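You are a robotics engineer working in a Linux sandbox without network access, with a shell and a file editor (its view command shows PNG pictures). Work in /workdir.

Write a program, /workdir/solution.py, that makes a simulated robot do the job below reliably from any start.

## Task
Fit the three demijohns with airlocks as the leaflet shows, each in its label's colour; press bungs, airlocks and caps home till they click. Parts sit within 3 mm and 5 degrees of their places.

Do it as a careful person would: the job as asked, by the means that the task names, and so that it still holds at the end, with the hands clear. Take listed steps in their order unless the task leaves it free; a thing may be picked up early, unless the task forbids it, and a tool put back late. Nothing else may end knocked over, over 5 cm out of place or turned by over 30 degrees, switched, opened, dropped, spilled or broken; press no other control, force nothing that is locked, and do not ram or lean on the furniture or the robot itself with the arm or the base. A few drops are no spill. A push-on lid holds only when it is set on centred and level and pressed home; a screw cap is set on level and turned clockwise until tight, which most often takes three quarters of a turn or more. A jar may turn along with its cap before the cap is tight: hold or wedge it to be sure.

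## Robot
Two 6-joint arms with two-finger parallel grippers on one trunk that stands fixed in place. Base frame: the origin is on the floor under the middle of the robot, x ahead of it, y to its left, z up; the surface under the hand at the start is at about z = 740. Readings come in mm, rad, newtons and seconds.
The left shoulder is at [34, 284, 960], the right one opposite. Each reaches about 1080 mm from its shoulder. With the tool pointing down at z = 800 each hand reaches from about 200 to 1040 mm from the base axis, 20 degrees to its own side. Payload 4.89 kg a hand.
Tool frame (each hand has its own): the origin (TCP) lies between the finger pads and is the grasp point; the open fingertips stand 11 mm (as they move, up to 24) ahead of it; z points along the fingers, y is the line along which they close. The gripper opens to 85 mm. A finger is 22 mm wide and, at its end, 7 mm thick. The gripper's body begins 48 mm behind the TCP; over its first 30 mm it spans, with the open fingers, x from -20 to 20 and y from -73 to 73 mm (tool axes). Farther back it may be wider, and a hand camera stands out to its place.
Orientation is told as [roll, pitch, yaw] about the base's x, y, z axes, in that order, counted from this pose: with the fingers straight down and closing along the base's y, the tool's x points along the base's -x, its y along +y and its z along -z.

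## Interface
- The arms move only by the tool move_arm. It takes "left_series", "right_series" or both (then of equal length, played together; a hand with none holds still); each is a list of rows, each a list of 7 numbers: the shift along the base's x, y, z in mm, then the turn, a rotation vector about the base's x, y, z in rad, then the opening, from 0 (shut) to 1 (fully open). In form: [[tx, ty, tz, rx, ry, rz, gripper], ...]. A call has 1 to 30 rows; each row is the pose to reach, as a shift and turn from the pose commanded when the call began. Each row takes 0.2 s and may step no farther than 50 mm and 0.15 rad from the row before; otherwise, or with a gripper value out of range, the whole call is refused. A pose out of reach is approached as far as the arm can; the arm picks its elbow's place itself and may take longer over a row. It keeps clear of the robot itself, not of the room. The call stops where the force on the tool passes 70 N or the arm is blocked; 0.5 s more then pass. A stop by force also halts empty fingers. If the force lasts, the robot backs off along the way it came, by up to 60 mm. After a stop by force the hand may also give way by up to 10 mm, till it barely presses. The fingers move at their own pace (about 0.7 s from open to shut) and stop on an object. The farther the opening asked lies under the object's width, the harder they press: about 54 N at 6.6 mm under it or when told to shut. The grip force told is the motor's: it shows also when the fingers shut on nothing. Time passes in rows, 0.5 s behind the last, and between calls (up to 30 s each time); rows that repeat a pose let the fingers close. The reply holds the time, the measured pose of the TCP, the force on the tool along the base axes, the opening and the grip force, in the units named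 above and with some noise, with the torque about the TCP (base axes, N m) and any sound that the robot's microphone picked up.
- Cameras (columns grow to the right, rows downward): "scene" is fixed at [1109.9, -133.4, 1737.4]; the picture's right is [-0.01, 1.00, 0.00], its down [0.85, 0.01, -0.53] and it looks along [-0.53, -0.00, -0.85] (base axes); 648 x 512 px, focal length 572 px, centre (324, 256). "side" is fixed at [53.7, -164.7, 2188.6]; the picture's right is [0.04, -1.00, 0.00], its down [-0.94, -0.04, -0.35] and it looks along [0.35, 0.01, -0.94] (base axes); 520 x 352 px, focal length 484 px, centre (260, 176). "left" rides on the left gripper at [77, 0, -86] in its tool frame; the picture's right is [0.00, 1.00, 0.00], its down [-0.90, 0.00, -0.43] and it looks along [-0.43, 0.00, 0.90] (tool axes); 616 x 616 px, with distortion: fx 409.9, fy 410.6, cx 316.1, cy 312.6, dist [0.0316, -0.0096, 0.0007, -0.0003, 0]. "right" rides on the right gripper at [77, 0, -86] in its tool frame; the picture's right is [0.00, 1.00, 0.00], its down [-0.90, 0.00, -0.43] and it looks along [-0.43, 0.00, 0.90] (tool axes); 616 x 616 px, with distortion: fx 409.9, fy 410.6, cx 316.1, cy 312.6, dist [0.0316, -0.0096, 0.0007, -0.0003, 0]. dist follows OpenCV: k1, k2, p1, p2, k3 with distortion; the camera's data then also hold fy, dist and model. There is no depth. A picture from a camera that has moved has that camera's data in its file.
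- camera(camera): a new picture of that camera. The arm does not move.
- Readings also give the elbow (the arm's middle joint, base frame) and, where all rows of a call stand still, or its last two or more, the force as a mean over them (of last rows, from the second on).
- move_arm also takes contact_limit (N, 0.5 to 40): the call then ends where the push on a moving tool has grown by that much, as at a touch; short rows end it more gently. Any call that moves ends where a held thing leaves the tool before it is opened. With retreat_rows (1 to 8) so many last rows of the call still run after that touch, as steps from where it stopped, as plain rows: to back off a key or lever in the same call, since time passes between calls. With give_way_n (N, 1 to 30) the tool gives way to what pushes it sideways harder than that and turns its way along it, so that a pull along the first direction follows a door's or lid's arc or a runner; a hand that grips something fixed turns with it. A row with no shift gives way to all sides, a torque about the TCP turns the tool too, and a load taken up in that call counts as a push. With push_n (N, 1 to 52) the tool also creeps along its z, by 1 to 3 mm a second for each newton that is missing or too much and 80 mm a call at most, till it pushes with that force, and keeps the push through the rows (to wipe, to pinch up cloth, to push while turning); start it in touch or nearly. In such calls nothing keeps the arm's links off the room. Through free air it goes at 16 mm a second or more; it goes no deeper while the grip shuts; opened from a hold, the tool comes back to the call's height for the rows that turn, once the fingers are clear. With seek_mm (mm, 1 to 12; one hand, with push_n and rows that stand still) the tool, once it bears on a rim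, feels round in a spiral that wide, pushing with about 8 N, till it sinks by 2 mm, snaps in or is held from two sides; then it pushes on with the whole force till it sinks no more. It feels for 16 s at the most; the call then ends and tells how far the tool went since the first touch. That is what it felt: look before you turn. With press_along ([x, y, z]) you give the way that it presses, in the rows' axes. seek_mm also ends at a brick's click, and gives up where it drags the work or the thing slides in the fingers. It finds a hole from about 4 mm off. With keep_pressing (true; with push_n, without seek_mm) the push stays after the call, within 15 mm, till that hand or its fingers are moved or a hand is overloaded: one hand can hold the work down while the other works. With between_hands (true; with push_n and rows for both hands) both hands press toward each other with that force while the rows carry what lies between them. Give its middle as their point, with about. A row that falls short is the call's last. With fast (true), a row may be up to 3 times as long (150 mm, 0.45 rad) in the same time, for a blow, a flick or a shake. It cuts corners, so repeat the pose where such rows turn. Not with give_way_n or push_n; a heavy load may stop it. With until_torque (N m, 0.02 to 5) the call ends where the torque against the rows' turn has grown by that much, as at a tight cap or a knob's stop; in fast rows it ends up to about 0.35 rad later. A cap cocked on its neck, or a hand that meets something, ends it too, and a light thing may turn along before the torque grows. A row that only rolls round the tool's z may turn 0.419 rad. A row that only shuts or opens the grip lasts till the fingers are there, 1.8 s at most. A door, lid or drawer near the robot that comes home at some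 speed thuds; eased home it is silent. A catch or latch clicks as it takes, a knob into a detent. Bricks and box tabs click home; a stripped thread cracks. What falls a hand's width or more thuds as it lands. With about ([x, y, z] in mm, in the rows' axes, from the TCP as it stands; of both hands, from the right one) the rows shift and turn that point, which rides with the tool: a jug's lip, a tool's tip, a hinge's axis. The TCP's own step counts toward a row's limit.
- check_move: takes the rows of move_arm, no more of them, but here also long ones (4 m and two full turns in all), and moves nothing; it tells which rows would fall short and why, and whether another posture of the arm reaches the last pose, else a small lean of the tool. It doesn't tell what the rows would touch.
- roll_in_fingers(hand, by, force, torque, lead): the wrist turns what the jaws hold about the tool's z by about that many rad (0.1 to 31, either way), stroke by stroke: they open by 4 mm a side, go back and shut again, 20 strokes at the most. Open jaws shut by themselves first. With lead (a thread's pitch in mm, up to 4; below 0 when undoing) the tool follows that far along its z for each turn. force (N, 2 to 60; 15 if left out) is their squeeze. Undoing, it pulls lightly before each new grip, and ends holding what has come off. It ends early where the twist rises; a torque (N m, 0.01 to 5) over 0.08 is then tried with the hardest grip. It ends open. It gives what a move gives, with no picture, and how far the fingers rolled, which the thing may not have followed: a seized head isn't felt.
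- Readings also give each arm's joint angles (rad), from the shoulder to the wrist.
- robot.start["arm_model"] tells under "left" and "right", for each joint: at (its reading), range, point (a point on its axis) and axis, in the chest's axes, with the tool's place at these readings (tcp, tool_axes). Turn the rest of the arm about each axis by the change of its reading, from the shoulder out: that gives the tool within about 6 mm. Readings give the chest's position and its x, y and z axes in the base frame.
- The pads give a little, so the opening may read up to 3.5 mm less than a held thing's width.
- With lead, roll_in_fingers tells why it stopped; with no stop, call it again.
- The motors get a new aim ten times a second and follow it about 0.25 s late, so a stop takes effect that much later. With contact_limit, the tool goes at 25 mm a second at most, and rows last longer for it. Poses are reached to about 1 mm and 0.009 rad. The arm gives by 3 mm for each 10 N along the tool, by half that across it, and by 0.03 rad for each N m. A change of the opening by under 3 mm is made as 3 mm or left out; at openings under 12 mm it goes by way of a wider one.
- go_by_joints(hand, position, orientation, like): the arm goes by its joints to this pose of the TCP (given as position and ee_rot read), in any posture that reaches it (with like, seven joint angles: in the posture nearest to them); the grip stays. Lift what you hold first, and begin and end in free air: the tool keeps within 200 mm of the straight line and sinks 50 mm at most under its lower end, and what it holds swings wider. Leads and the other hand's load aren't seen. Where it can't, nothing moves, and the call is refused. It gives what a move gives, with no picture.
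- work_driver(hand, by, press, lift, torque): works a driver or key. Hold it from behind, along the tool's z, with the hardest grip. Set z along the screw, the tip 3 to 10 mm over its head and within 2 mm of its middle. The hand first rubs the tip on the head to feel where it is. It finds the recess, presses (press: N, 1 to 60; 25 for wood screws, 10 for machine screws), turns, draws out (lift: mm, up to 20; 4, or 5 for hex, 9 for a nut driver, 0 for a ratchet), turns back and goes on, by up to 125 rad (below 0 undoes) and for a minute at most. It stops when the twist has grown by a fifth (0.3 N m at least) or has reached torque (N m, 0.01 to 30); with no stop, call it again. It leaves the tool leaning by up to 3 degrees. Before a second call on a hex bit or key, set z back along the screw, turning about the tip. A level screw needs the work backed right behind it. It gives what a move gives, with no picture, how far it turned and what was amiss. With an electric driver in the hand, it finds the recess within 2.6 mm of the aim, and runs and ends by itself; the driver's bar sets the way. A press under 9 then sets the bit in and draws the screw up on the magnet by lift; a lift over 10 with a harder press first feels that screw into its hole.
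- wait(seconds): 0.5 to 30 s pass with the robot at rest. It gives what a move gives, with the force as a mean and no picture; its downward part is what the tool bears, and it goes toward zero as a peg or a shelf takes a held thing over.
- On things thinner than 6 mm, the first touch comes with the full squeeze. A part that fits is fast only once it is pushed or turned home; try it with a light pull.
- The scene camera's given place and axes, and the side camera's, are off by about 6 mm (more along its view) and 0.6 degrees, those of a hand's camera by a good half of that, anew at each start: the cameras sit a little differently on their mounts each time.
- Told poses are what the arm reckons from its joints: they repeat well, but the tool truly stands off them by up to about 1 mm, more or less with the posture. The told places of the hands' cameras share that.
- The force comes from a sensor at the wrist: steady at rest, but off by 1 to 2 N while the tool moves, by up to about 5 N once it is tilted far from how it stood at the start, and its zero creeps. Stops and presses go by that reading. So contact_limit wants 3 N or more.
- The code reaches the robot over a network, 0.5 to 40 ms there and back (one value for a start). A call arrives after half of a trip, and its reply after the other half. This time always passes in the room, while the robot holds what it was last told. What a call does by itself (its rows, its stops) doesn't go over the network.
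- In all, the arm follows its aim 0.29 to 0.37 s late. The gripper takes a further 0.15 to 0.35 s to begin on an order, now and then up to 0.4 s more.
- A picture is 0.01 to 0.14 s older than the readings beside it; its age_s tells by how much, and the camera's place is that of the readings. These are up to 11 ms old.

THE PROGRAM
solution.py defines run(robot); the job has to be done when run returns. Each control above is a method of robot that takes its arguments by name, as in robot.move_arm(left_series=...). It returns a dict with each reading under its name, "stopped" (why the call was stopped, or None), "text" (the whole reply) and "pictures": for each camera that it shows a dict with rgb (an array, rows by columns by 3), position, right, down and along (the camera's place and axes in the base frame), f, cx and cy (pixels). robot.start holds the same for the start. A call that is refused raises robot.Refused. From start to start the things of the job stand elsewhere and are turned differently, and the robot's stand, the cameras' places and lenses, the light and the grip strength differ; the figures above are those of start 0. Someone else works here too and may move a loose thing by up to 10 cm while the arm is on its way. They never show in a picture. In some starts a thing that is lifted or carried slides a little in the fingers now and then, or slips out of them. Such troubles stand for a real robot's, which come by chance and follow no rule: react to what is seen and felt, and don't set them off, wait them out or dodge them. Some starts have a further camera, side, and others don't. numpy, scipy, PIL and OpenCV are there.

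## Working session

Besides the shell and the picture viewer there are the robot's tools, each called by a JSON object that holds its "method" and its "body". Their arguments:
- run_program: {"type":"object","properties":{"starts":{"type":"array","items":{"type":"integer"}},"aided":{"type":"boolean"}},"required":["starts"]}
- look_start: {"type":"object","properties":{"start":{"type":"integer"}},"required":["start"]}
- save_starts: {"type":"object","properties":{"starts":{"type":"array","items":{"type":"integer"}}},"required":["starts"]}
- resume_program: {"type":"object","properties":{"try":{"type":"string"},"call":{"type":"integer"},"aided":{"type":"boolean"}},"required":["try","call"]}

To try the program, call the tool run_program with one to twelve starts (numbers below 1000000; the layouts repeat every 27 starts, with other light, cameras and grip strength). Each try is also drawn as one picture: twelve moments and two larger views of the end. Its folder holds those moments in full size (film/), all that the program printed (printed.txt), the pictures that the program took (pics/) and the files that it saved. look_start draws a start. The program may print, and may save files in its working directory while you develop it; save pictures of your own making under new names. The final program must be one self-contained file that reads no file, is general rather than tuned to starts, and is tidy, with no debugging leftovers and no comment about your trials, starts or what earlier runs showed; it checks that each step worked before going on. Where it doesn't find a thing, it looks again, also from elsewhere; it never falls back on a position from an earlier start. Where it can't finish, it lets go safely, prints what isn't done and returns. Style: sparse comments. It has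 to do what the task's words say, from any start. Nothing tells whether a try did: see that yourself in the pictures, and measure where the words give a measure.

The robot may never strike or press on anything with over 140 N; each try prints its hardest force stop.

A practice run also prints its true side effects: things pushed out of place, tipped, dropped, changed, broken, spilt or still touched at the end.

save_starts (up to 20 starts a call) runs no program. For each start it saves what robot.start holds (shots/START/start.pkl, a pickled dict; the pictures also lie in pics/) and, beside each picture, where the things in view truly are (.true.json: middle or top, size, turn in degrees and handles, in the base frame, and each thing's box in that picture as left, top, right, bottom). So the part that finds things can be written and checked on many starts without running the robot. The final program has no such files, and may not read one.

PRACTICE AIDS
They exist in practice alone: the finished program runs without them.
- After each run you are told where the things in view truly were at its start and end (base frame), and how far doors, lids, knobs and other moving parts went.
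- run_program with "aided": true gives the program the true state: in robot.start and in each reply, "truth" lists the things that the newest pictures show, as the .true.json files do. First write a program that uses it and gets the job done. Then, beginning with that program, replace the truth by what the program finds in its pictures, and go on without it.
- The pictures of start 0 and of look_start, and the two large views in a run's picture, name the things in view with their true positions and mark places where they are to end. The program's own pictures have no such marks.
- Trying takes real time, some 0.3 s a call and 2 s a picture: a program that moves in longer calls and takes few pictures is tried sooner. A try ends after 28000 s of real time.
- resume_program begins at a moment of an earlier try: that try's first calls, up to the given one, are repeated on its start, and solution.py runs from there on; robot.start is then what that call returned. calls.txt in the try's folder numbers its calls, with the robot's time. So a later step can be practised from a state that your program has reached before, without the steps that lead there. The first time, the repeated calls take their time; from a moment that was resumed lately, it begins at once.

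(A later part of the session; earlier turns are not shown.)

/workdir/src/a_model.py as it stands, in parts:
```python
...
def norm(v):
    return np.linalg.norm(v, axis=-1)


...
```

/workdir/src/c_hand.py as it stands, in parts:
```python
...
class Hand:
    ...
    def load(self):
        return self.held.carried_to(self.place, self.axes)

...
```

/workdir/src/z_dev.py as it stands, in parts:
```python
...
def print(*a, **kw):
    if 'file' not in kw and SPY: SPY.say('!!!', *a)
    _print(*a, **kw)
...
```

```bash
cd /workdir && ls runs/027_start132/pics | grep png | tr '\n' ' '; echo; cat tmp/pics.py; sed -n 200,300p runs/027_start132/calls.txt | tr '\n' ';'; cat src/z_dev.py; cat tmp/replay.py | head -80
```

```text
000_left.png 000_right.png 000_scene.png 000_side.png 005_right.png 008_right.png 012_left.png 016_right.png 019_right.png 023_left.png 025_left.png 028_left.png 031_left.png 035_right.png 037_right.png 040_right.png 042_right.png 045_right.png 052_left.png 055_left.png 057_left.png 060_left.png 066_right.png 069_right.png 072_right.png 077_left.png 081_left.png 086_left.png 090_left.png 095_left.png 100_right.png 104_right.png 108_right.png 113_right.png 117_right.png 122_right.png 126_left.png 129_left.png 135_left.png 138_left.png 143_left.png 147_right.png 151_right.png 156_right.png 159_right.png 168_right.png 180_left.png 184_left.png 189_left.png 192_left.png 203_right.png 215_left.png 218_left.png 224_left.png 227_left.png 237_left.png 249_right.png 252_right.png 257_right.png 259_right.png 261_right.png 263_right.png 266_right.png 269_left.png 272_right.png 274_right.png 276_right.png 279_right.png 282_right.png 285_left.png 287_left.png 291_right.png 293_right.png 296_right.png 298_right.png 301_left.png 303_left.png 307_right.png 309_right.png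 311_right.png 313_right.png 317_left.png 320_right.png 322_right.png 325_right.png 327_right.png 331_left.png 334_left.png 337_right.png 339_right.png 341_right.png 344_left.png 346_left.png 347_left.png 351_right.png 357_right.png 359_right.png 361_right.png 363_right.png 365_right.png 369_left.png 372_right.png 374_right.png 377_right.png 379_right.png 383_left.png 385_left.png 389_right.png 391_right.png 393_right.png 396_left.png 398_left.png 399_left.png 402_right.png 409_right.png 411_right.png 413_right.png 415_right.png 417_right.png 420_left.png 423_right.png 426_right.png 429_right.png 431_right.png 435_left.png 437_left.png 440_right.png 442_right.png 444_right.png 447_right.png 450_right.png 452_right.png 454_right.png 456_right.png 459_left.png 461_left.png 464_right.png 466_right.png 469_right.png 472_right.png 474_right.png 477_right.png 481_left.png 484_right.png 487_right.png 489_right.png 493_left.png 494_left.png 497_right.png 503_right.png 505_right.png 507_right.png 509_right.png 512_left.png 514_left.png 516_left.png 518_left.png 521_left.png 524_left.png 526_left.png 528_left.png 530_left.png 532_left.png 535_right.png 538_left.png 540_left.png 543_right.png 546_right.png 548_right.png 551_right.png 553_right.png 556_left.png 558_left.png 560_left.png 564_right.png 565_right.png 567_right.png 574_right.png 576_right.png 578_right.png 581_left.png 584_right.png 586_right.png 588_right.png 591_right.png 594_left.png 596_left.png 598_left.png 603_right.png 605_right.png 608_left.png 611_right.png 613_right.png 616_right.png 617_right.png 620_right.png 623_right.png 628_right.png 632_right.png 643_right.png 646_right.png 651_right.png 654_right.png 665_right.png 668_right.png 673_right.png 676_right.png 682_right.png 685_left.png 688_left.png 692_left.png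 694_left.png 698_left.png 703_left.png 706_left.png 711_left.png 714_right.png 717_right.png 722_right.png 725_right.png 734_right.png 737_right.png 743_right.png 746_right.png 754_right.png 757_right.png 
# pics.py RUN:START n n n (picture numbers as in the log)
import sys,glob,os,cv2,numpy as np
r,s=sys.argv[1].split(':'); d="/workdir/runs/%03d_start%s"%(int(r),s)
F=[f for f in sorted(glob.glob(d+'/pics/*.png'),key=lambda f:int(os.path.basename(f).split('_')[0])) if not os.path.basename(f).startswith('000')]
sz=int(os.environ.get('SZ',500)); L=[]
for n in sys.argv[2:]:
    im=cv2.resize(cv2.imread(F[int(n)-1]),(sz,sz),interpolation=cv2.INTER_AREA); cv2.putText(im,n,(5,20),0,.7,(0,255,0),2); L.append(im)
c=min(len(L),int(os.environ.get('COLS',3)))
while len(L)%c: L.append(L[0]*0)
cv2.imwrite('/workdir/tmp/a.jpg',np.vstack([np.hstack(L[i:i+c]) for i in range(0,len(L),c)]),[1,92])
200 496.4 s move_arm;201 498.9 s move_arm;202 498.9 s camera;203 500.5 s move_arm;204 503.2 s move_arm;205 505.7 s move_arm;206 507.4 s move_arm;207 509.1 s move_arm;208 510.3 s move_arm;209 511.8 s move_arm;210 523.1 s move_arm;211 529.3 s move_arm;212 529.3 s camera;213 530.7 s move_arm;214 535.6 s move_arm;215 535.6 s camera;216 537.8 s move_arm;217 539.0 s move_arm;218 540.5 s move_arm;219 542.1 s move_arm;220 542.1 s camera;221 545.1 s move_arm;222 545.2 s camera;223 550.7 s move_arm;224 550.8 s camera;225 554.3 s move_arm;226 554.3 s camera;227 560.0 s move_arm;228 560.0 s camera;229 562.7 s move_arm;230 566.4 s move_arm;231 566.4 s camera;232 571.0 s move_arm;233 574.9 s move_arm;234 575.0 s camera;235 582.9 s move_arm;236 582.9 s camera;237 587.8 s move_arm;238 587.8 s camera;239 597.1 s move_arm;240 597.1 s camera;241 602.1 s move_arm;242 604.6 s move_arm;243 604.6 s camera;244 612.5 s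 move_arm;245 616.0 s move_arm;246 616.1 s camera;247 621.0 s move_arm;248 621.1 s camera;249 627.5 s move_arm;250 629.0 s move_arm;251 629.0 s camera;252 633.9 s move_arm;253 634.0 s camera;254 642.0 s move_arm;255 643.3 s move_arm;256 643.3 s camera;257 648.3 s move_arm;258 648.3 s camera;259 651.7 s move_arm;260 656.0 s move_arm;261 656.0 s camera;262 658.1 s move_arm;263 658.1 s camera;264 662.9 s move_arm;265 666.9 s move_arm;266 667.0 s camera;267 676.6 s move_arm;268 676.6 s camera;269 683.5 s move_arm;270 683.5 s camera;271 690.7 s move_arm;272 690.7 s camera;273 694.4 s move_arm;274 698.1 s move_arm;275 698.1 s camera;276 702.4 s move_arm;277 705.7 s move_arm;278 705.7 s camera;279 713.1 s move_arm;280 713.1 s camera;281 717.8 s move_arm;282 719.1 s move_arm;283 719.1 s camera;284 723.2 s move_arm;285 723.2 s camera;286 728.3 s move_arm;287 730.0 s move_arm;288 733.5 s move_arm;289 733.5 s camera;290 738.1 s move_arm;291 738.2 s camera;292 742.8 s move_arm;293 744.5 s move_arm;294 744.5 s camera;295 748.6 s move_arm;296 748.7 s camera;297 756.0 s move_arm;298 756.0 s camera;299 762.1 s move_arm;300 766.4 s move_arm;

# ---------------------------------------------------------------- DEV
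import pickle, time, traceback
np.set_printoptions(precision=1, suppress=True, linewidth=200)
DROPS = 0
class Spy:
    def __init__(s, robot):
        s.robot, s.start, s.Refused = robot, robot.start, robot.Refused
        s.calls = s.pics = 0; s.truth = {}; s.clock = 0; s.last = robot.start; s.log = open('log.txt', 'w'); s.T = robot.start.get('truth'); s.t0 = time.time(); s.inside = 0
        s.tape('start', {}, robot.start)
    def say(s, *a):
        print(f'[{s.calls} p{s.pics} {s.clock:.0f}s]', *a, file=s.log, flush=True)
    def sabotage(s, kw):
        if not DROPS or not JOB.busy.held or len(kw) > 1: return False
        if not hasattr(s, 'rng'):
            s.rng = np.random.default_rng(int(abs(s.start['left_position'][0] * 1000 + s.start['right_position'][1] * 10)) + DROPS)
            s.plan = {int(i): int(s.rng.integers(0, 4)) for i in s.rng.choice(15, 4, replace=False)}
        n = len(JOB.scene.stand.fitted); (key, rows), = kw.items()
        if n not in s.plan or len(rows) < 3 or np.abs(np.array(rows)[-1, :3]).max() < 20: return False
        s.plan[n] -= 1 + (JOB.last_way.places[-1][2] > 850 and len(rows) > 6 and norm(JOB.last_way.places[0] - JOB.busy.place) > 60) * 9
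        if s.plan[n] >= 0: return False
        del s.plan[n]
        i = int(s.rng.integers(0, len(rows) - 1)); w = (JOB.busy.held.width + 14) / 85
        tail = (rows[i:i + 5] + rows[-1:] * 5)[:5]
        kw[key] = (rows[:i] + [r[:6] + [w] for r in tail + tail[-1:] * 2])[:30]
        s.say('DROP', JOB.busy.held, 'row', i, 'of', len(rows), 'at', JOB.busy.place + rows[min(i + 2, len(rows) - 1)][:3])
        return True
    def move_arm(s, **kw):
        s.sabotage(kw)
        t = time.time(); r = s.robot.move_arm(**kw); s.inside += time.time() - t; s.calls += 1; s.clock = r['clock']; s.last = r
        s.tape('move', kw, r)
        extra = [l for l in r['text'].split('\n') if not l.startswith(('left', 'right', 'chest', 'clock', 'truth', 'stops so far', 'hardest press'))]
        if extra: s.say('   .', ' | '.join(extra)[:230])
        return r
    def camera(s, **kw):
        t = time.time(); r = s.robot.camera(**kw); s.inside += time.time() - t; s.calls += 1; s.pics += 1; s.T = r.get('truth')
        s.tape('camera', kw, r)
        return r
    def tape(s, what, kw, r):
        r = dict(r); r['pictures'] = {k: {a: b for a, b in v.items() if a != 'rgb'} for k, v in r.get('pictures', {}).items()}
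        with open('tape.pkl', 'ab') as f: pickle.dump((what, kw, r), f)
SPY = JOB = None
def true_of(part):
    if not SPY.T: return None
    c = [t for t in SPY.T if t['name'].endswith(part.kind) and (part.kind == 'float' or t['name'].startswith(part.colour))]
    return min(c, key=lambda t: norm(t['centre'] - part.centre)) if c else None
def vs(part):
    t = true_of(part)
    return '' if t is None else f"err {part.centre - t['centre']} tilt {np.degrees(angle_between(part.axis, Z)):.0f}/{t['tilt']}"
def vs_stand(st):
    t = [t for t in SPY.T or [] if 'stand' in t['name']]
    return f"{st.centre[:2]} {np.degrees(st.yaw):.1f}" + (f" err {(st.centre - t[0]['centre'])[:2]} {np.degrees(st.yaw) - t[0]['yaw'] - 90:.1f}" if t else '')
def keep(tag, picture, thing):
    h = picture.hand
    state = dict(tag=tag, data={k: v for k, v in picture.data.items() if k != 'rgb'}, side=h.side, opening=picture.opening, mount=h.mount, balance=h.balance, correction=h.correction,
                 thing=dict(vars(thing)), held=h.held and dict(vars(h.held)), stand=JOB.scene.stand and dict(vars(JOB.scene.stand)), loose=[dict(vars(p)) for p in JOB.scene.loose], truth=SPY.T, pic=SPY.pics)
    with open('states.pkl', 'ab') as f: pickle.dump(state, f)
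def note(tag, *a):
    say = SPY.say
    if tag in ('stand', 'found', 'mouth'):
        keep(tag, a[0], a[1].thing)
        if a[1].count > 20: say(tag, a[0].hand.side, f'{a[1].support:.2f}/{a[1].count}', vs_stand(a[1].thing))
    elif tag == 'hold':
        p, f = a; keep(tag, p, f.thing); h = f.thing.seen_from(p.tool_place, p.tool_axes); o = p.hand.held
        say(tag, f'{f.support:.2f}/{f.count}', 'moved', h.centre - o.centre, f'{np.degrees(np.cross(o.axis, h.axis)[1]):.1f}deg', vs(f.thing), 'w', p.hand.opening, p.hand.grip)
    elif tag == 'at grasp':
        p, f, share = a; keep(tag, p, f.thing); say(tag, f'{f.support:.2f}/{f.count}', share and round(share, 2), f.thing.centre, vs(f.thing))
    elif tag in ('grasp', 'seat', 'lay'):
        w = a[0]; g = JOB.scene.clearance(w.hand, w.places[-1][None], w.axes, w.opening, ignore=a[1] if len(a) > 1 else None, at_seat=tag == 'seat')[0]
        say(tag, w.hand.side, w.places[-1], 'hover', w.places[0] - w.places[-1], 'z', w.axes[:, 2] * 10, 'x', w.axes[:, 0] * 10, f'gap {g:.0f}', 'held', w.held.centre, w.then, vs(a[1]) if len(a) > 1 else '')
    elif tag == 'relief':
        p, part, r = a; t = true_of(part)
        if r is not None:
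            keep(tag, p, part)
            if r > 0.03 or part.upset or t and t['tilt'] > 20: say(tag, part, f'{r:.3f}', f'dist {norm(p.eye - part.centre):.0f}', vs(part))
    elif tag == 'straight':
        p, f, bare, seat = a; keep(tag, p, f.thing); t = true_of(seat); ts = [t for t in SPY.T or [] if 'stand' in t['name']]
        say(tag, seat, f'{f.support:.2f}/{f.count}', 'off', f.thing.centre - seat.centre, f'bare {bare.support:.2f}/{bare.count}', vs_stand(bare.thing), vs(f.thing))
    elif tag == 'calibrated':
        say(tag, a[0].side, a[0].correction[:3], np.degrees(a[0].correction[3:]) * 10, a[1:])
    elif tag == 'aimed':
        say(tag, 'off', (a[0].place - a[1]))
    elif tag in ('descended', 'felt', 'pushed', 'touched', 'pressed'):
        h = a[0]; say(tag, *[round(float(v), 1) for v in a[1:]], 'click' * h.clicked, 'F', SPY.last[h.side + '_ft_force'], 'w', h.opening, h.grip)
    elif tag == 'step':
        if a == (STEPS[0], JOB.scene.stand.colours[0]):
            r = JOB.scene.room; say('room far', r.far, 'right', r.right, 'leaflet', r.leaflet_front, 'missing', dict(JOB.missing()))
            for p in JOB.scene.loose: say('    ', p, p.centre, round(p.score, 2), 'UPSET' * p.upset)
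            im = np.dstack([r.fields[..., i] < 0 for i in range(3)]).astype('u1') * 200 + r.bare[..., None].astype('u1') * 55
            cv2.imwrite('room.png', cv2.resize(im, None, fx=2, fy=2, interpolation=0))
        say('=====', *a, f'real {time.time() - SPY.t0:.0f} in robot {SPY.inside:.0f}')
    else:
        say(tag, *a)
MISAIM = 0
if MISAIM:
    _aim, _engage, _rng = Job.aim, Job.engage, np.random.default_rng()
    def engage(s, hand, kind, colour, insist):
        s.seen = getattr(s, 'seen', set())
        s.off = heading(_rng.uniform(0, 7)) * _rng.uniform(1.5, 3.5) * ((kind, colour) not in s.seen); s.seen.add((kind, colour))
        SPY.say('misaim', s.off)
        return _engage(s, hand, kind, colour, insist)
    def aim(s, *a):
        home, axes = _aim(s, *a)
        return home + s.off, axes
    Job.aim, Job.engage = aim, engage
_print = print
def print(*a, **kw):
    if 'file' not in kw and SPY: SPY.say('!!!', *a)
    _print(*a, **kw)
def run(robot):
    global SPY, JOB
    SPY = Spy(robot)
    JOB = Job(SPY)
    try:
        JOB.work()
        JOB.finish()
    except Exception:
        print(traceback.format_exc(limit=-3)[-900:])
    print(f'calls {SPY.calls} pics {SPY.pics} clock {SPY.clock:.0f} real {time.time() - SPY.t0:.0f} in robot {SPY.inside:.0f}')
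"""exec this, then: job = replay(run, stop=N). Runs src against a tape."""
import pickle, json, glob, os, sys
for f in sorted(glob.glob('/workdir/src/*.py')):
    exec(compile(open(f).read(), f, 'exec'))
exec(open('/workdir/tmp/lib.py').read().split('\n',3)[3])
class End(BaseException): pass
def load_all(f):
    out=[]
    with open(f,'rb') as h:
        while True:
            try: out.append(pickle.load(h))
            except EOFError: return out
def rundir(run):
    if ":" in str(run): return "/workdir/runs/%03d_start%s"%(int(run.split(":")[0]),run.split(":")[1])
    return glob.glob(f'/workdir/runs/{int(run):03d}_*')[0]
def rgb_of(f): return cv2.imread(f)[...,::-1].copy()
def pic_files(run): return [f for f in sorted(glob.glob(rundir(run)+'/pics/*.png'),key=lambda f:int(os.path.basename(f).split('_')[0])) if not os.path.basename(f).startswith('000')]
class Tape:
    class Refused(Exception): pass
    def __init__(s, run, stop=None, strict=False):
        d=rundir(run); s.files=pic_files(run); s.stop=stop; s.strict=strict
        s.T=load_all(d+'/tape.pkl'); s.start=s.T[0][2]; s.i=0; s.p=0
        for k,v in s.start['pictures'].items(): v['rgb']=rgb_of(f'{d}/pics/000_{k}.png')
    def step(s, what, kw):
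        if s.i==s.stop or s.i+1>=len(s.T): raise End('end')
        s.i+=1; w,k,r=s.T[s.i]
        if w!=what or set(k)!=set(kw): raise End(f'diverged at {s.i}: {w} {list(k)} vs {what} {list(kw)}')
        return r
    def move_arm(s, **kw): return s.step('move',kw)
    def camera(s, **kw):
        r=dict(s.step('camera',kw)); r['pictures']={k:dict(v,rgb=rgb_of(s.files[s.p])) for k,v in r['pictures'].items()}; s.p+=1
        return r
def replay(run, stop=None, robot=None):
    global SPY, JOB
    os.makedirs('/workdir/tmp/rp',exist_ok=True); os.chdir('/workdir/tmp/rp')
    for f in glob.glob('*.pkl'): os.remove(f)
    SPY=Spy(robot or Tape(run,stop)); JOB=Job(SPY)
    try: JOB.work()
    except End as e: _print(e); JOB.tb=sys.exc_info()[2]
    os.chdir('/workdir')
    return JOB
def frames(job):
    tb=job.tb; out={}
    while tb: out[tb.tb_frame.f_code.co_name]=tb.tb_frame.f_locals; tb=tb.tb_next
    return out
def room_image(r):
    im = np.dstack([r.fields[..., i] < 0 for i in range(3)]).astype('u1') * 200 + r.bare[..., None].astype('u1') * 55
    return cv2.resize(im[::-1,::-1], None, fx=2, fy=2, interpolation=0)
class H: pass
def states(run):
    files=pic_files(run); d=rundir(run); out=[]
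    for s in load_all(d+'/states.pkl'):
        s=dict(s); s['file']=files[s['pic']-1] if s['pic'] else f"{d}/pics/000_{s['side']}.png"; out.append(s)
    return out
def restore(s):
    h=H(); h.mount,h.balance,h.correction,h.side,h.opening=s['mount'],s['balance'],s['correction'],s['side'],s['opening']
    h.held=s['held'] and Part(**s['held'])
    pic=Picture(dict(s['data'],rgb=rgb_of(s['file'])),h,s['opening'])
    thing=(Part if 'kind' in s['thing'] else Stand)(**s['thing'])
    return pic,thing,s['stand'] and Stand(**s['stand']),[Part(**p) for p in s['loose']]
def crop(pic,im,point,half,sc):
    u,v=((pic.project(point)+.5)*sc).astype(int); h=half*sc
    return cv2.copyMakeBorder(im,h,h,h,h,0)[v:v+2*h,u:u+2*h]
```

```bash
cd /workdir && cat > tmp/byname.py <<'E'
import sys,glob,os,cv2,numpy as np
r,s=sys.argv[1].split(':'); d="/workdir/runs/%03d_start%s"%(int(r),s)
sz=int(os.environ.get('SZ',400)); L=[]
for n in sys.argv[2:]:
    f=glob.glob(f'{d}/pics/{int(n):03d}_*.png')[0]
    im=cv2.resize(cv2.imread(f),(sz,sz),interpolation=cv2.INTER_AREA); cv2.putText(im,os.path.basename(f)[:-4],(5,20),0,.7,(0,255,0),2); L.append(im)
c=min(len(L),int(os.environ.get('COLS',4)))
while len(L)%c: L.append(L[0]*0)
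cv2.imwrite(os.environ.get('OUT','/workdir/tmp/a.jpg'),np.vstack([np.hstack(L[i:i+c]) for i in range(0,len(L),c)]),[1,90])
E
python tmp/byname.py 27:132 249 252 257 259 261 263 266 272 274 276 279 282; cat runs/027_start132/pics/252_right.json
```

```text
{"position": [975.7, -584.9, 872.3], "right": [-0.9533, -0.3021, 0.0015], "down": [-0.2968, 0.9373, 0.1828], "along": [-0.0566, 0.1739, -0.9831], "f": 409.9, "cx": 316.1, "cy": 312.6, "fy": 410.6, "dist": [0.0316, -0.0096, 0.0007, -0.0003, 0], "model": "radial", "age_s": 0.048}
```

View /workdir/tmp/a.jpg

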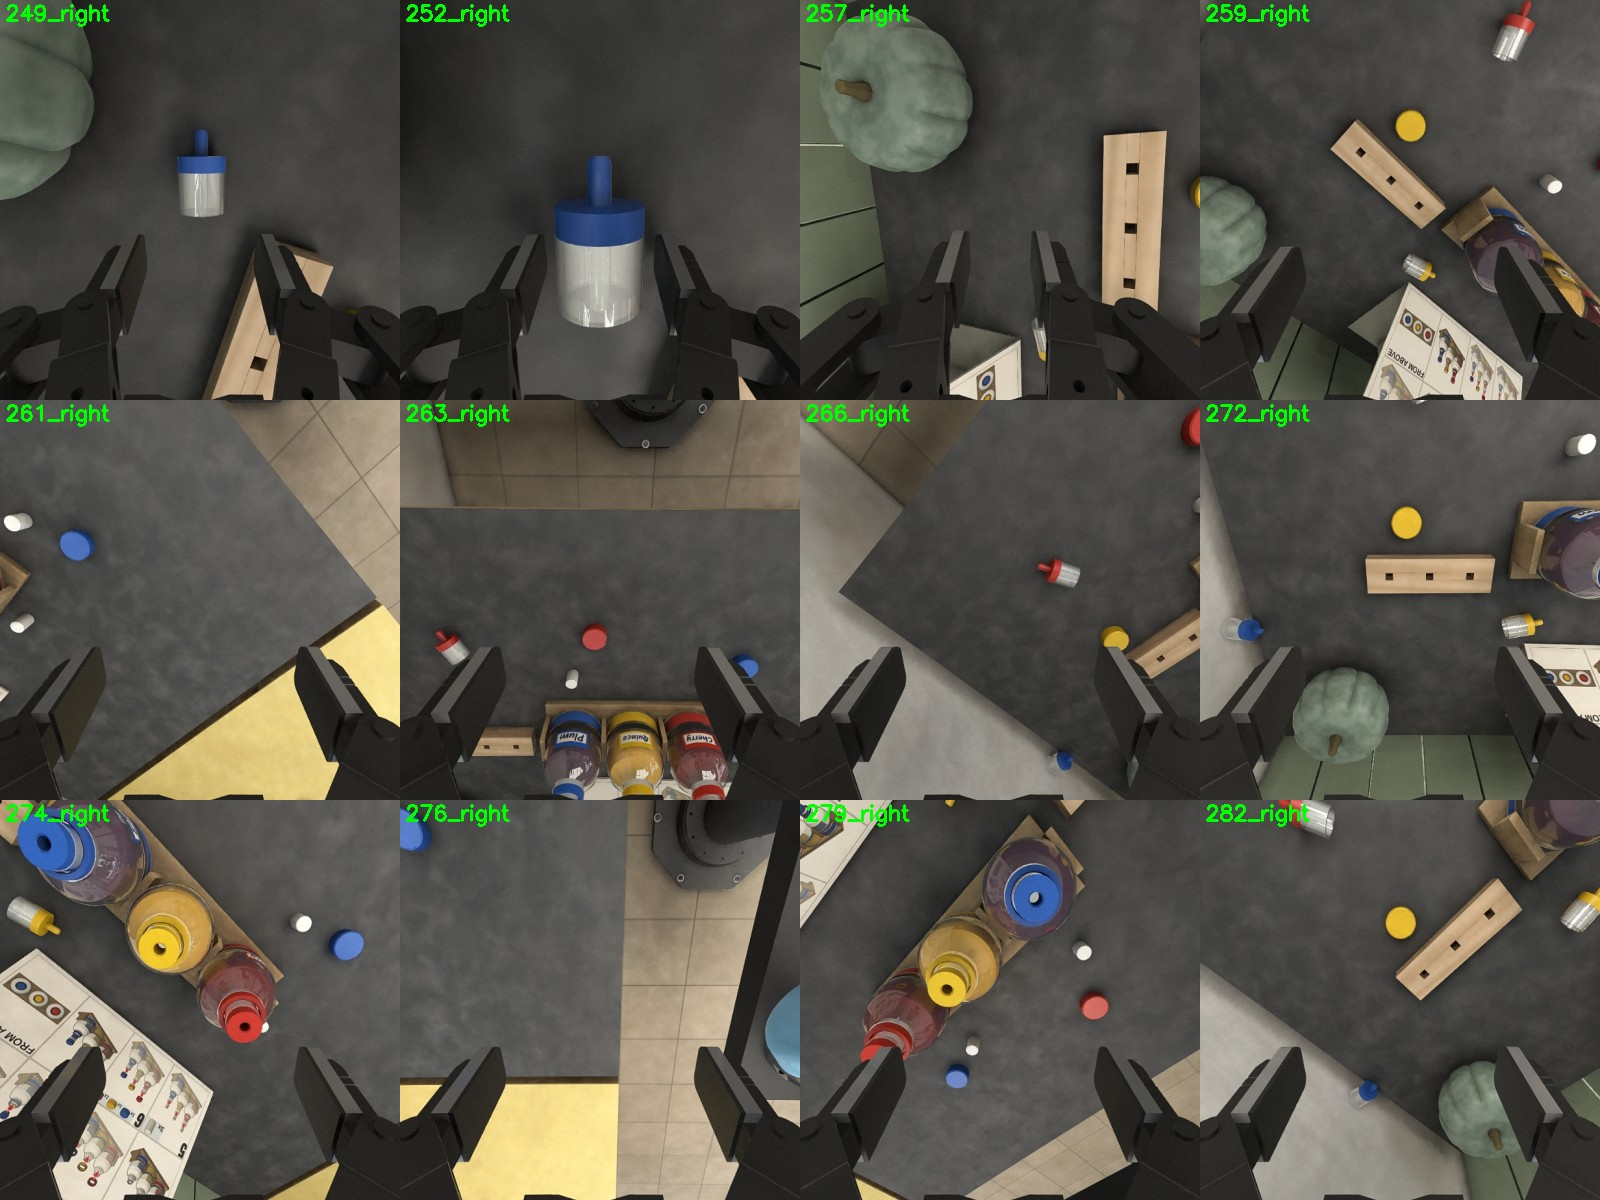

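```bash
cd /workdir && python - <<'E'
import glob,json,cv2,numpy as np,os
d='runs/027_start132/pics'
P=np.array([973,-736,758.])
out=[];L=[]
for f in sorted(glob.glob(d+'/*.png')):
    n=int(os.path.basename(f)[:3])
    if n<257: continue
    j=json.load(open(f[:-3]+'json'))
    R=np.stack([j['right'],j['down'],j['along']],1); l=(P-j['position'])@R
    if l[2]<=0: continue
    u=l[:2]/l[2]*j['f']+[j['cx'],j['cy']]
    if (u>10).all() and (u<606).all() and l[2]<700:
        out.append((n,int(np.linalg.norm(l)),u.round().tolist(),j['position']))
        im=cv2.imread(f); h=int(70*410/l[2]); h=min(h,200)
        im=cv2.copyMakeBorder(im,h,h,h,h,0)[int(u[1]):int(u[1])+2*h,int(u[0]):int(u[0])+2*h]
        im=cv2.resize(im,(200,200),interpolation=cv2.INTER_CUBIC); cv2.putText(im,str(n),(3,15),0,.5,(0,255,0),1); L.append(im)
for o in out: print(o)
while len(L)%8: L.append(L[0]*0)
cv2.imwrite('tmp/a.jpg',np.vstack([np.hstack(L[i:i+8]) for i in range(0,len(L),8)]),[1,92])
E
```

```text
(266, 754, [402.0, 552.0], [445.5, -396.1, 1176.9])
(272, 564, [74.0, 353.0], [723.1, -450.6, 1176.0])
(282, 584, [257.0, 449.0], [746.2, -396.4, 1176.5])
(291, 795, [201.0, 565.0], [322.8, -549.2, 1176.2])
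(293, 579, [449.0, 426.0], [800.6, -374.2, 1176.6])
(307, 565, [77.0, 350.0], [723.2, -450.7, 1177.0])
(320, 584, [256.0, 450.0], [746.2, -396.2, 1176.3])
(322, 879, [95.0, 581.0], [745.6, 3.1, 1176.9])
(337, 790, [493.0, 554.0], [346.5, -495.8, 1176.7])
(339, 579, [450.0, 427.0], [799.4, -373.7, 1176.2])
(359, 564, [73.0, 353.0], [723.2, -451.1, 1176.7])
(372, 583, [257.0, 449.0], [744.7, -398.0, 1175.6])
(374, 881, [95.0, 580.0], [746.8, 5.7, 1177.6])
(389, 791, [491.0, 554.0], [346.1, -496.8, 1177.0])
(391, 579, [449.0, 426.0], [799.7, -374.4, 1176.9])
(411, 564, [75.0, 353.0], [724.0, -450.0, 1176.3])
(423, 584, [258.0, 449.0], [745.8, -396.7, 1176.2])
(426, 880, [91.0, 581.0], [745.0, 3.8, 1176.8])
(440, 791, [492.0, 551.0], [346.1, -495.1, 1175.9])
(442, 580, [448.0, 425.0], [800.0, -373.5, 1176.8])
(464, 584, [257.0, 450.0], [746.1, -396.5, 1176.6])
(474, 565, [75.0, 352.0], [723.4, -450.3, 1177.4])
(487, 580, [449.0, 424.0], [800.1, -372.6, 1176.0])
(507, 747, [122.0, 525.0], [424.1, -450.0, 1176.8])
(509, 564, [74.0, 351.0], [723.6, -450.5, 1175.9])
(535, 565, [75.0, 352.0], [723.5, -450.2, 1176.9])
(543, 790, [492.0, 552.0], [345.9, -496.1, 1176.1])
(548, 586, [255.0, 449.0], [746.3, -394.6, 1176.9])
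(564, 579, [449.0, 426.0], [800.3, -373.3, 1176.2])
(565, 579, [449.0, 426.0], [800.3, -373.2, 1176.2])
(567, 739, [420.0, 557.0], [817.3, -135.0, 1159.0])
(574, 739, [418.0, 556.0], [820.2, -133.0, 1158.2])
(578, 726, [581.0, 484.0], [600.0, -274.2, 1177.1])
(584, 564, [76.0, 352.0], [723.5, -450.6, 1176.2])
(603, 585, [255.0, 450.0], [746.6, -396.4, 1177.4])
(611, 579, [448.0, 426.0], [800.6, -373.0, 1176.1])
(714, 501, [85.0, 483.0], [715.0, -427.1, 1057.0])
```

View /workdir/tmp/a.jpg

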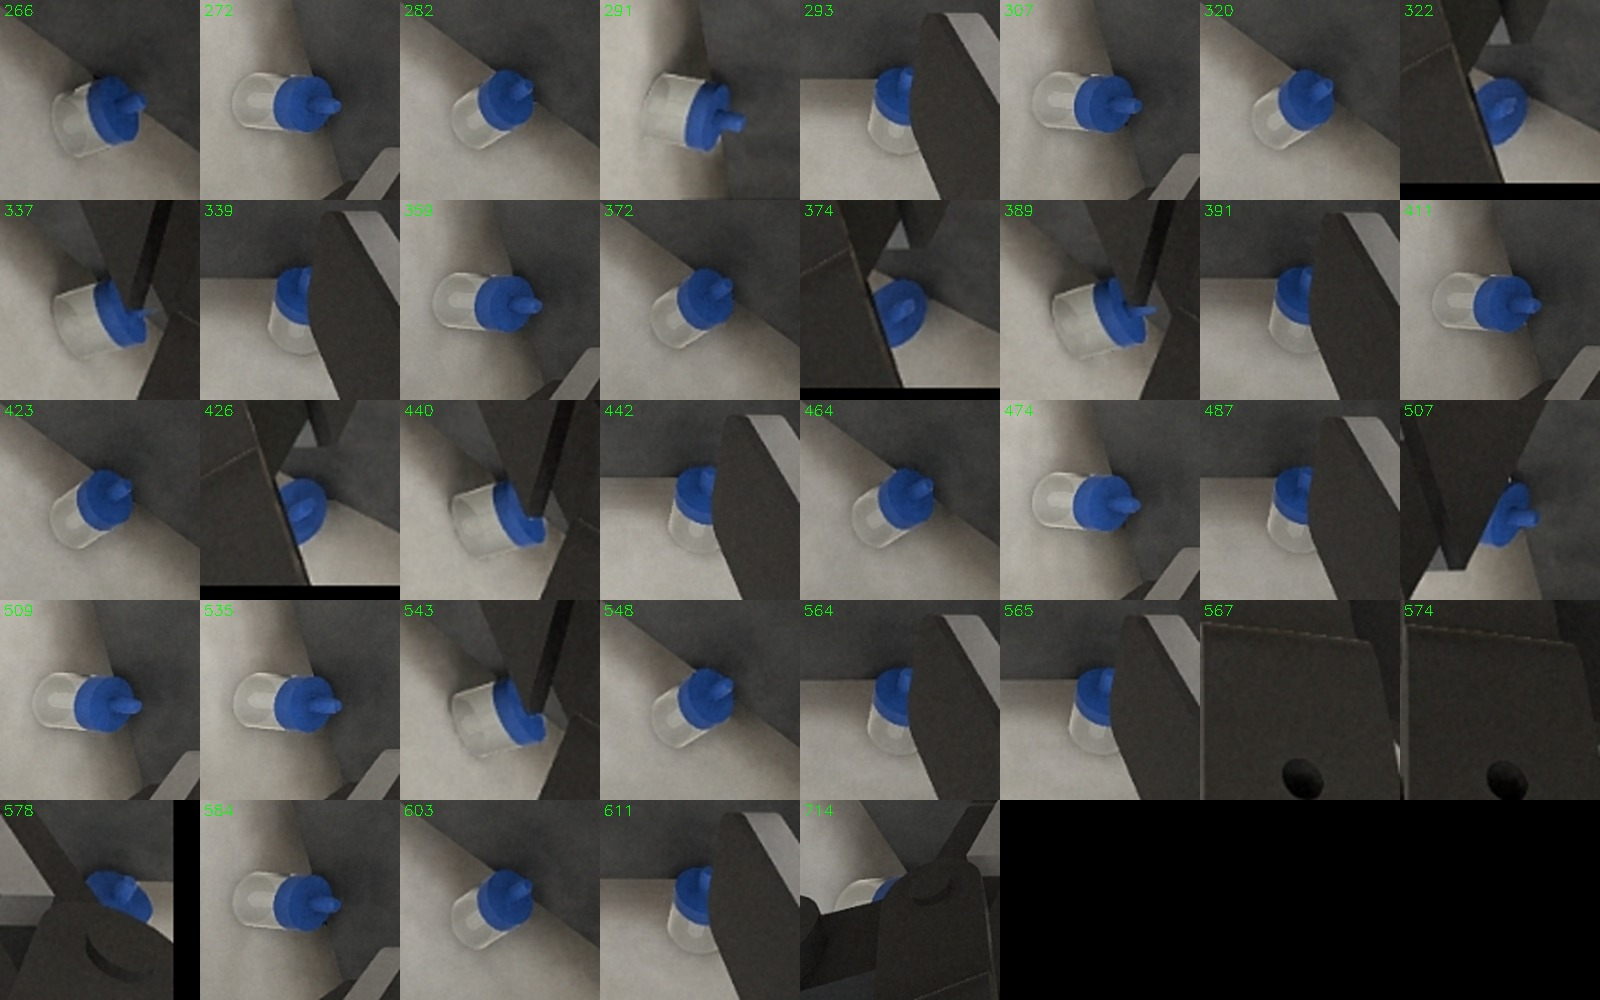

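```bash
cd /workdir && python - <<'E'
import cv2,numpy as np
L=[cv2.imread(f'runs/027_start{s}/film.png')[600:1000,60:580] for s in (129,130,138)]
cv2.imwrite('tmp/b.jpg',cv2.resize(np.hstack(L),None,fx=1.25,fy=1.25),[1,92])
E
python tmp/byname.py 27:132 344 346 347 396 398 399 266 291; python - <<'E'
import re
T=[l.split() for l in open('/workdir/runs/027_start130/calls.txt')]
print(set(tuple(t[3:]) for t in T))
E
```

```text
{('camera',), ('move_arm',)}
```

View /workdir/tmp/b.jpg

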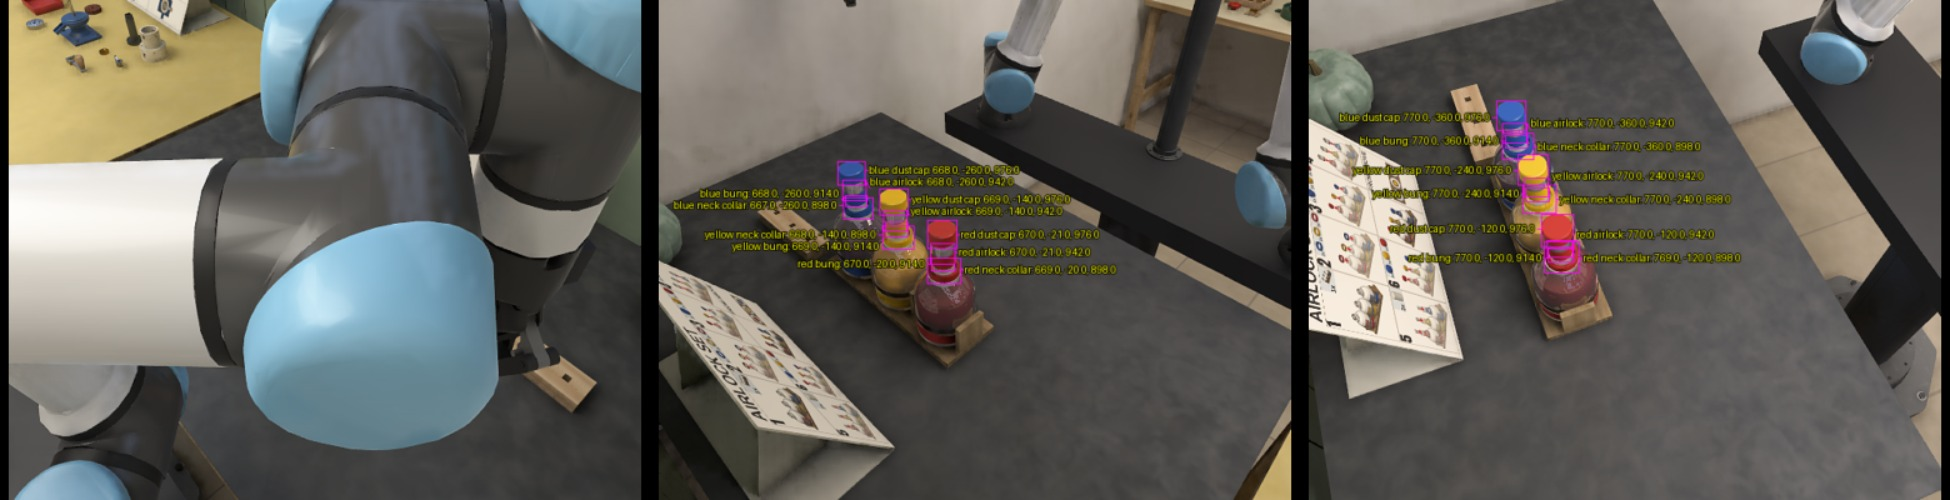

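View /workdir/tmp/a.jpg

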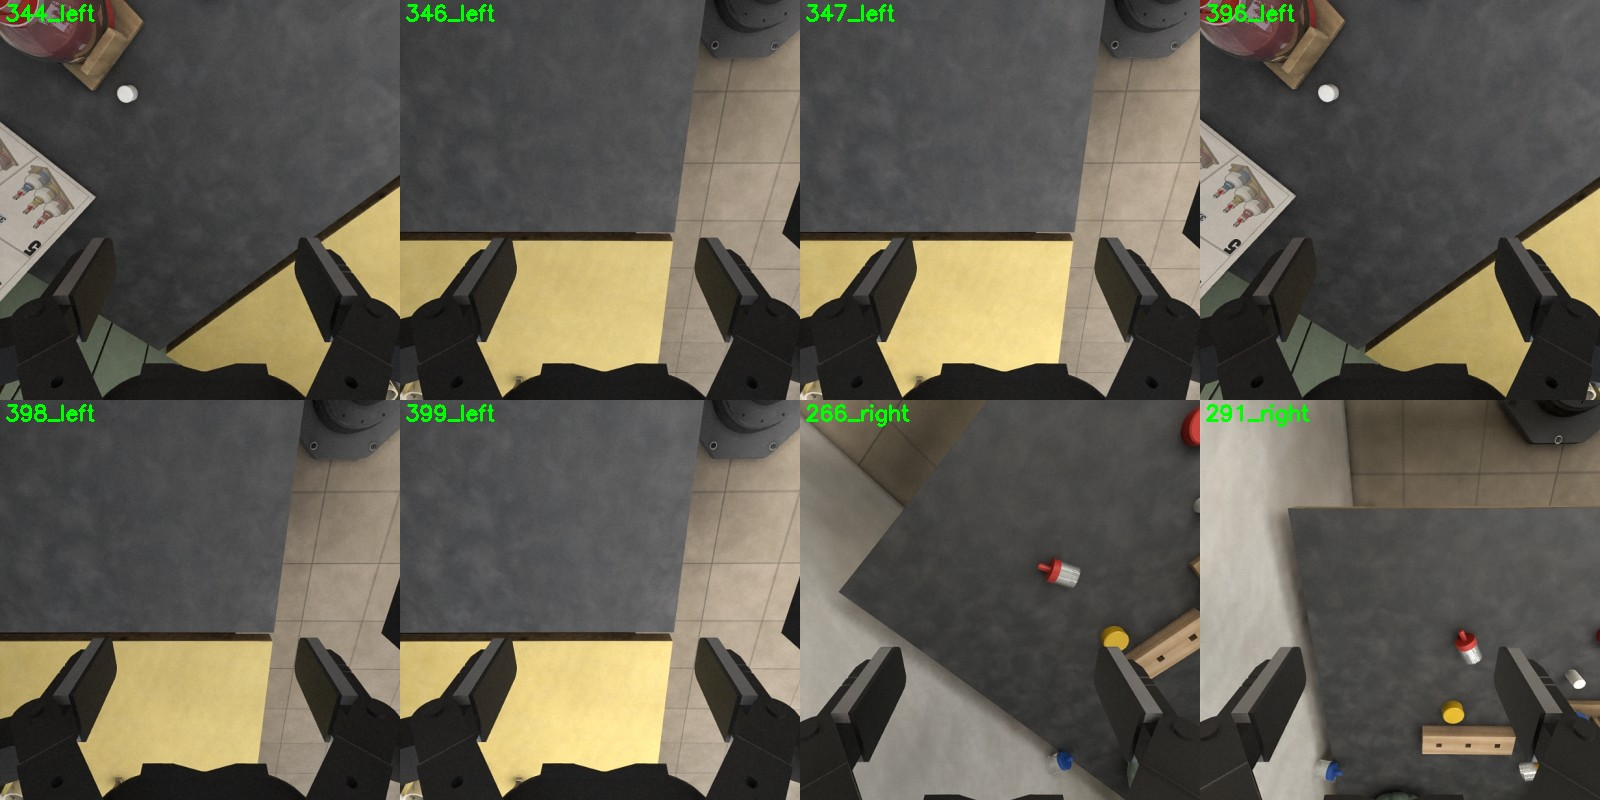

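```bash
cd /workdir && python - <<'E'
import glob,json,cv2,numpy as np,os
def lev(f,px,z):
    j=json.load(open(f)); R=np.stack([j['right'],j['down'],j['along']],1)
    fl=cv2.undistortPoints(((np.array(px,float)-[j['cx'],j['cy']])/[j['f'],j['fy']])[None,None],np.eye(3),np.array(j['dist'],float))
    r=R@np.append(fl,1); e=np.array(j['position']); return (e+r*(z-e[2])/r[2]).round()
d='runs/027_start132/pics/'
k=616/400
print('corner',lev(d+'291_right.json',[89*k,108*k],740),'wall foot',lev(d+'291_right.json',[153*k,104*k],0),lev(d+'291_right.json',[147*k,1*k],0))
print('corner',lev(d+'266_right.json',[39*k,192*k],740),'edge',lev(d+'266_right.json',[240*k,342*k],740),'wall foot',lev(d+'266_right.json',[105*k,107*k],0),lev(d+'266_right.json',[0,19*k],0))
E
ls runs/027_start129/pics/*.png | tail -4;  ls runs/027_start138/pics/*.png | tail -22 | tr '\n' ' '
```

```text
corner [ 370. -729.  740.] wall foot [ 432. -768.    0.] [  91. -758.    0.]
corner [ 369. -730.  740.] edge [ 909. -743.  740.] wall foot [ 236. -765.    0.] [-204. -784.    0.]
runs/027_start129/pics/418_right.png
runs/027_start129/pics/426_right.png
runs/027_start129/pics/429_right.png
runs/027_start129/pics/432_right.png
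runs/027_start138/pics/386_right.png runs/027_start138/pics/388_right.png runs/027_start138/pics/391_right.png runs/027_start138/pics/396_right.png runs/027_start138/pics/399_right.png runs/027_start138/pics/406_right.png runs/027_start138/pics/408_right.png runs/027_start138/pics/411_right.png runs/027_start138/pics/416_right.png runs/027_start138/pics/419_right.png runs/027_start138/pics/427_right.png runs/027_start138/pics/431_right.png runs/027_start138/pics/434_right.png runs/027_start138/pics/439_right.png runs/027_start138/pics/442_right.png runs/027_start138/pics/454_right.png runs/027_start138/pics/457_right.png runs/027_start138/pics/462_right.png runs/027_start138/pics/465_right.png runs/027_start138/pics/475_right.png runs/027_start138/pics/478_right.png runs/027_start138/pics/481_right.png 
```

```bash
cd /workdir && OUT=tmp/b1.jpg python tmp/byname.py 27:129 418 426 429 432; OUT=tmp/b2.jpg python tmp/byname.py 27:138 399 406 419 481; python -c "
import cv2,numpy as np
cv2.imwrite('tmp/b.jpg',np.vstack([cv2.imread('tmp/b1.jpg'),cv2.imread('tmp/b2.jpg')]))"; python tmp/byname.py 27:132 444 447 450 452 454 456 512 514 516 518 521 524
```

```text
(no output)
```

View /workdir/tmp/b.jpg

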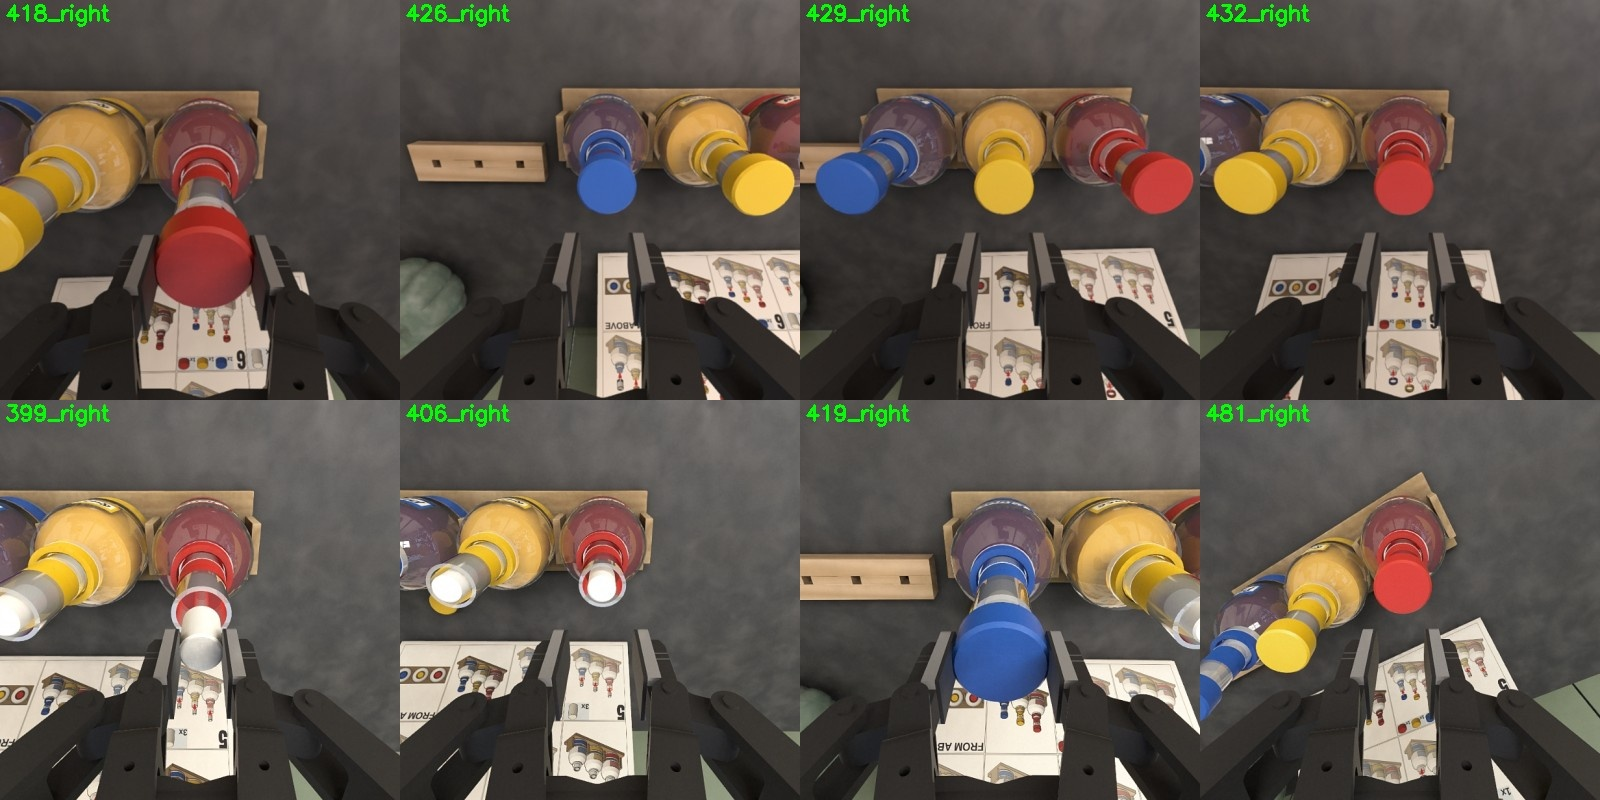

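View /workdir/tmp/a.jpg

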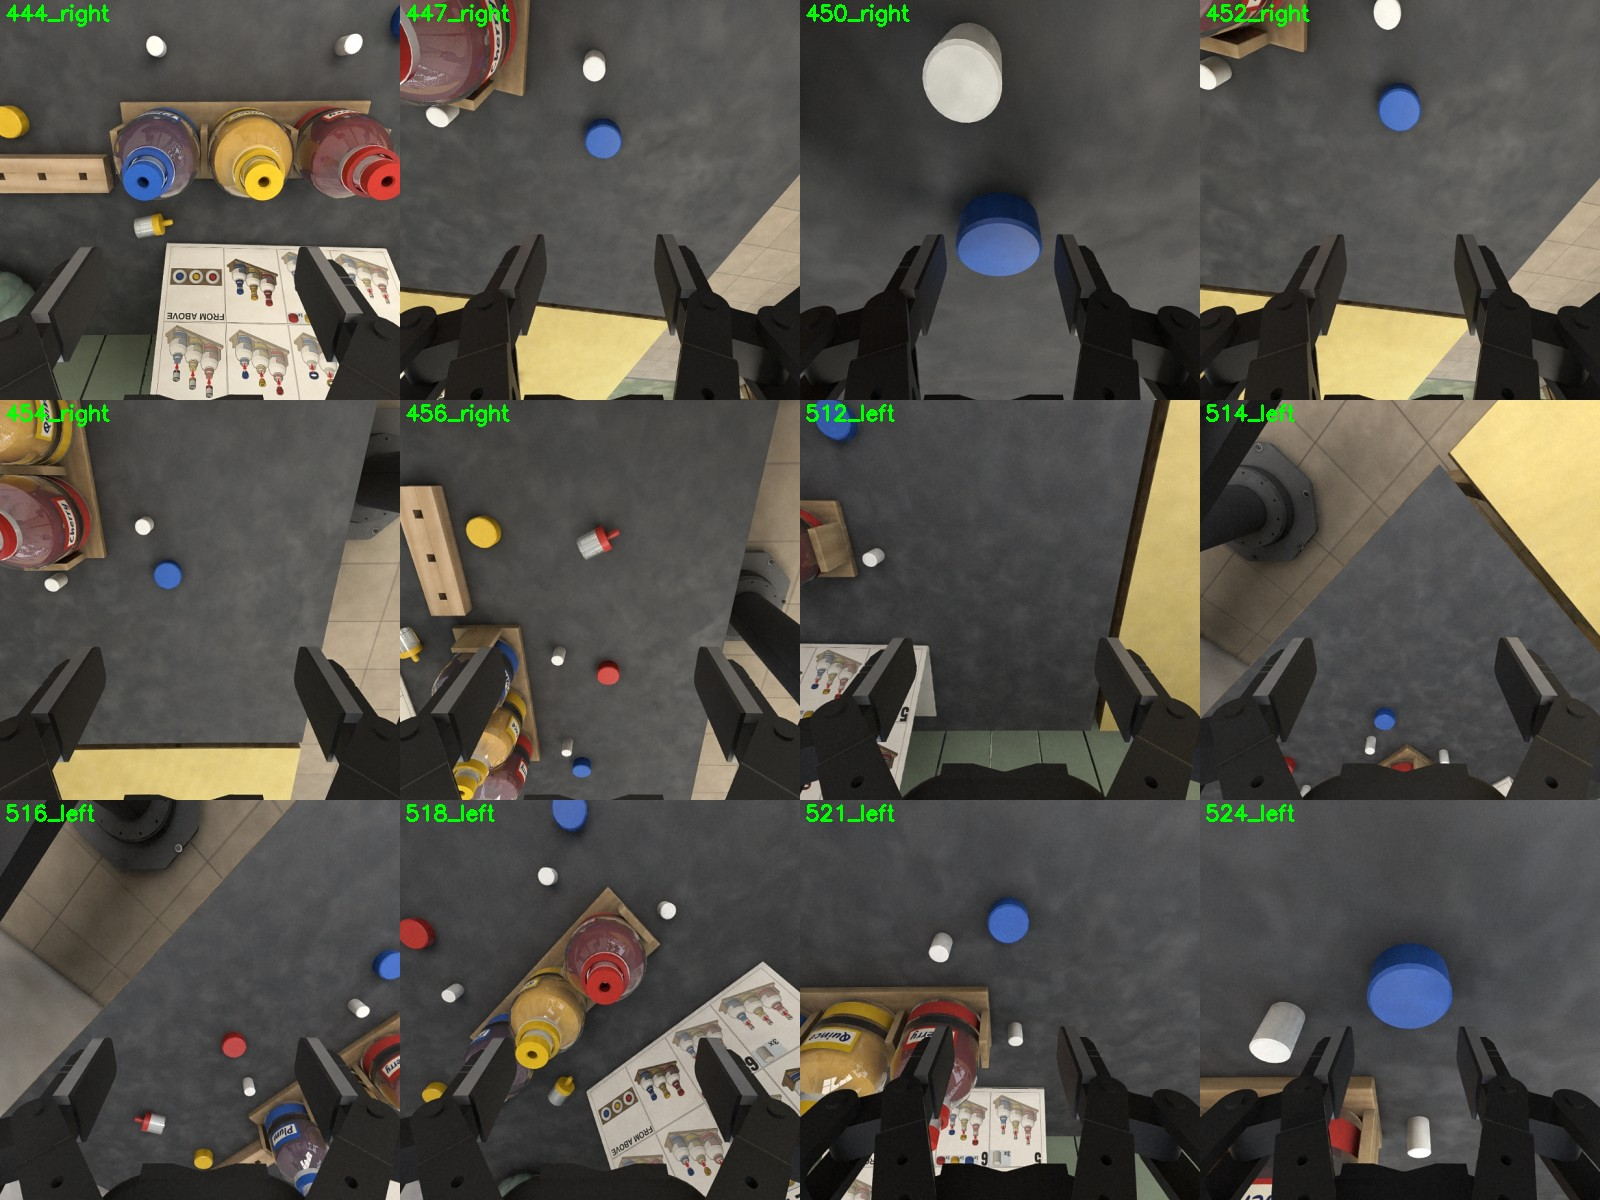

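{"method": "save_starts", "body": {"starts": [132]}}

```text
shots/132: start.pkl, pics/000_scene.true.json, pics/000_right.true.json, pics/000_left.true.json, pics/000_side.true.json
```

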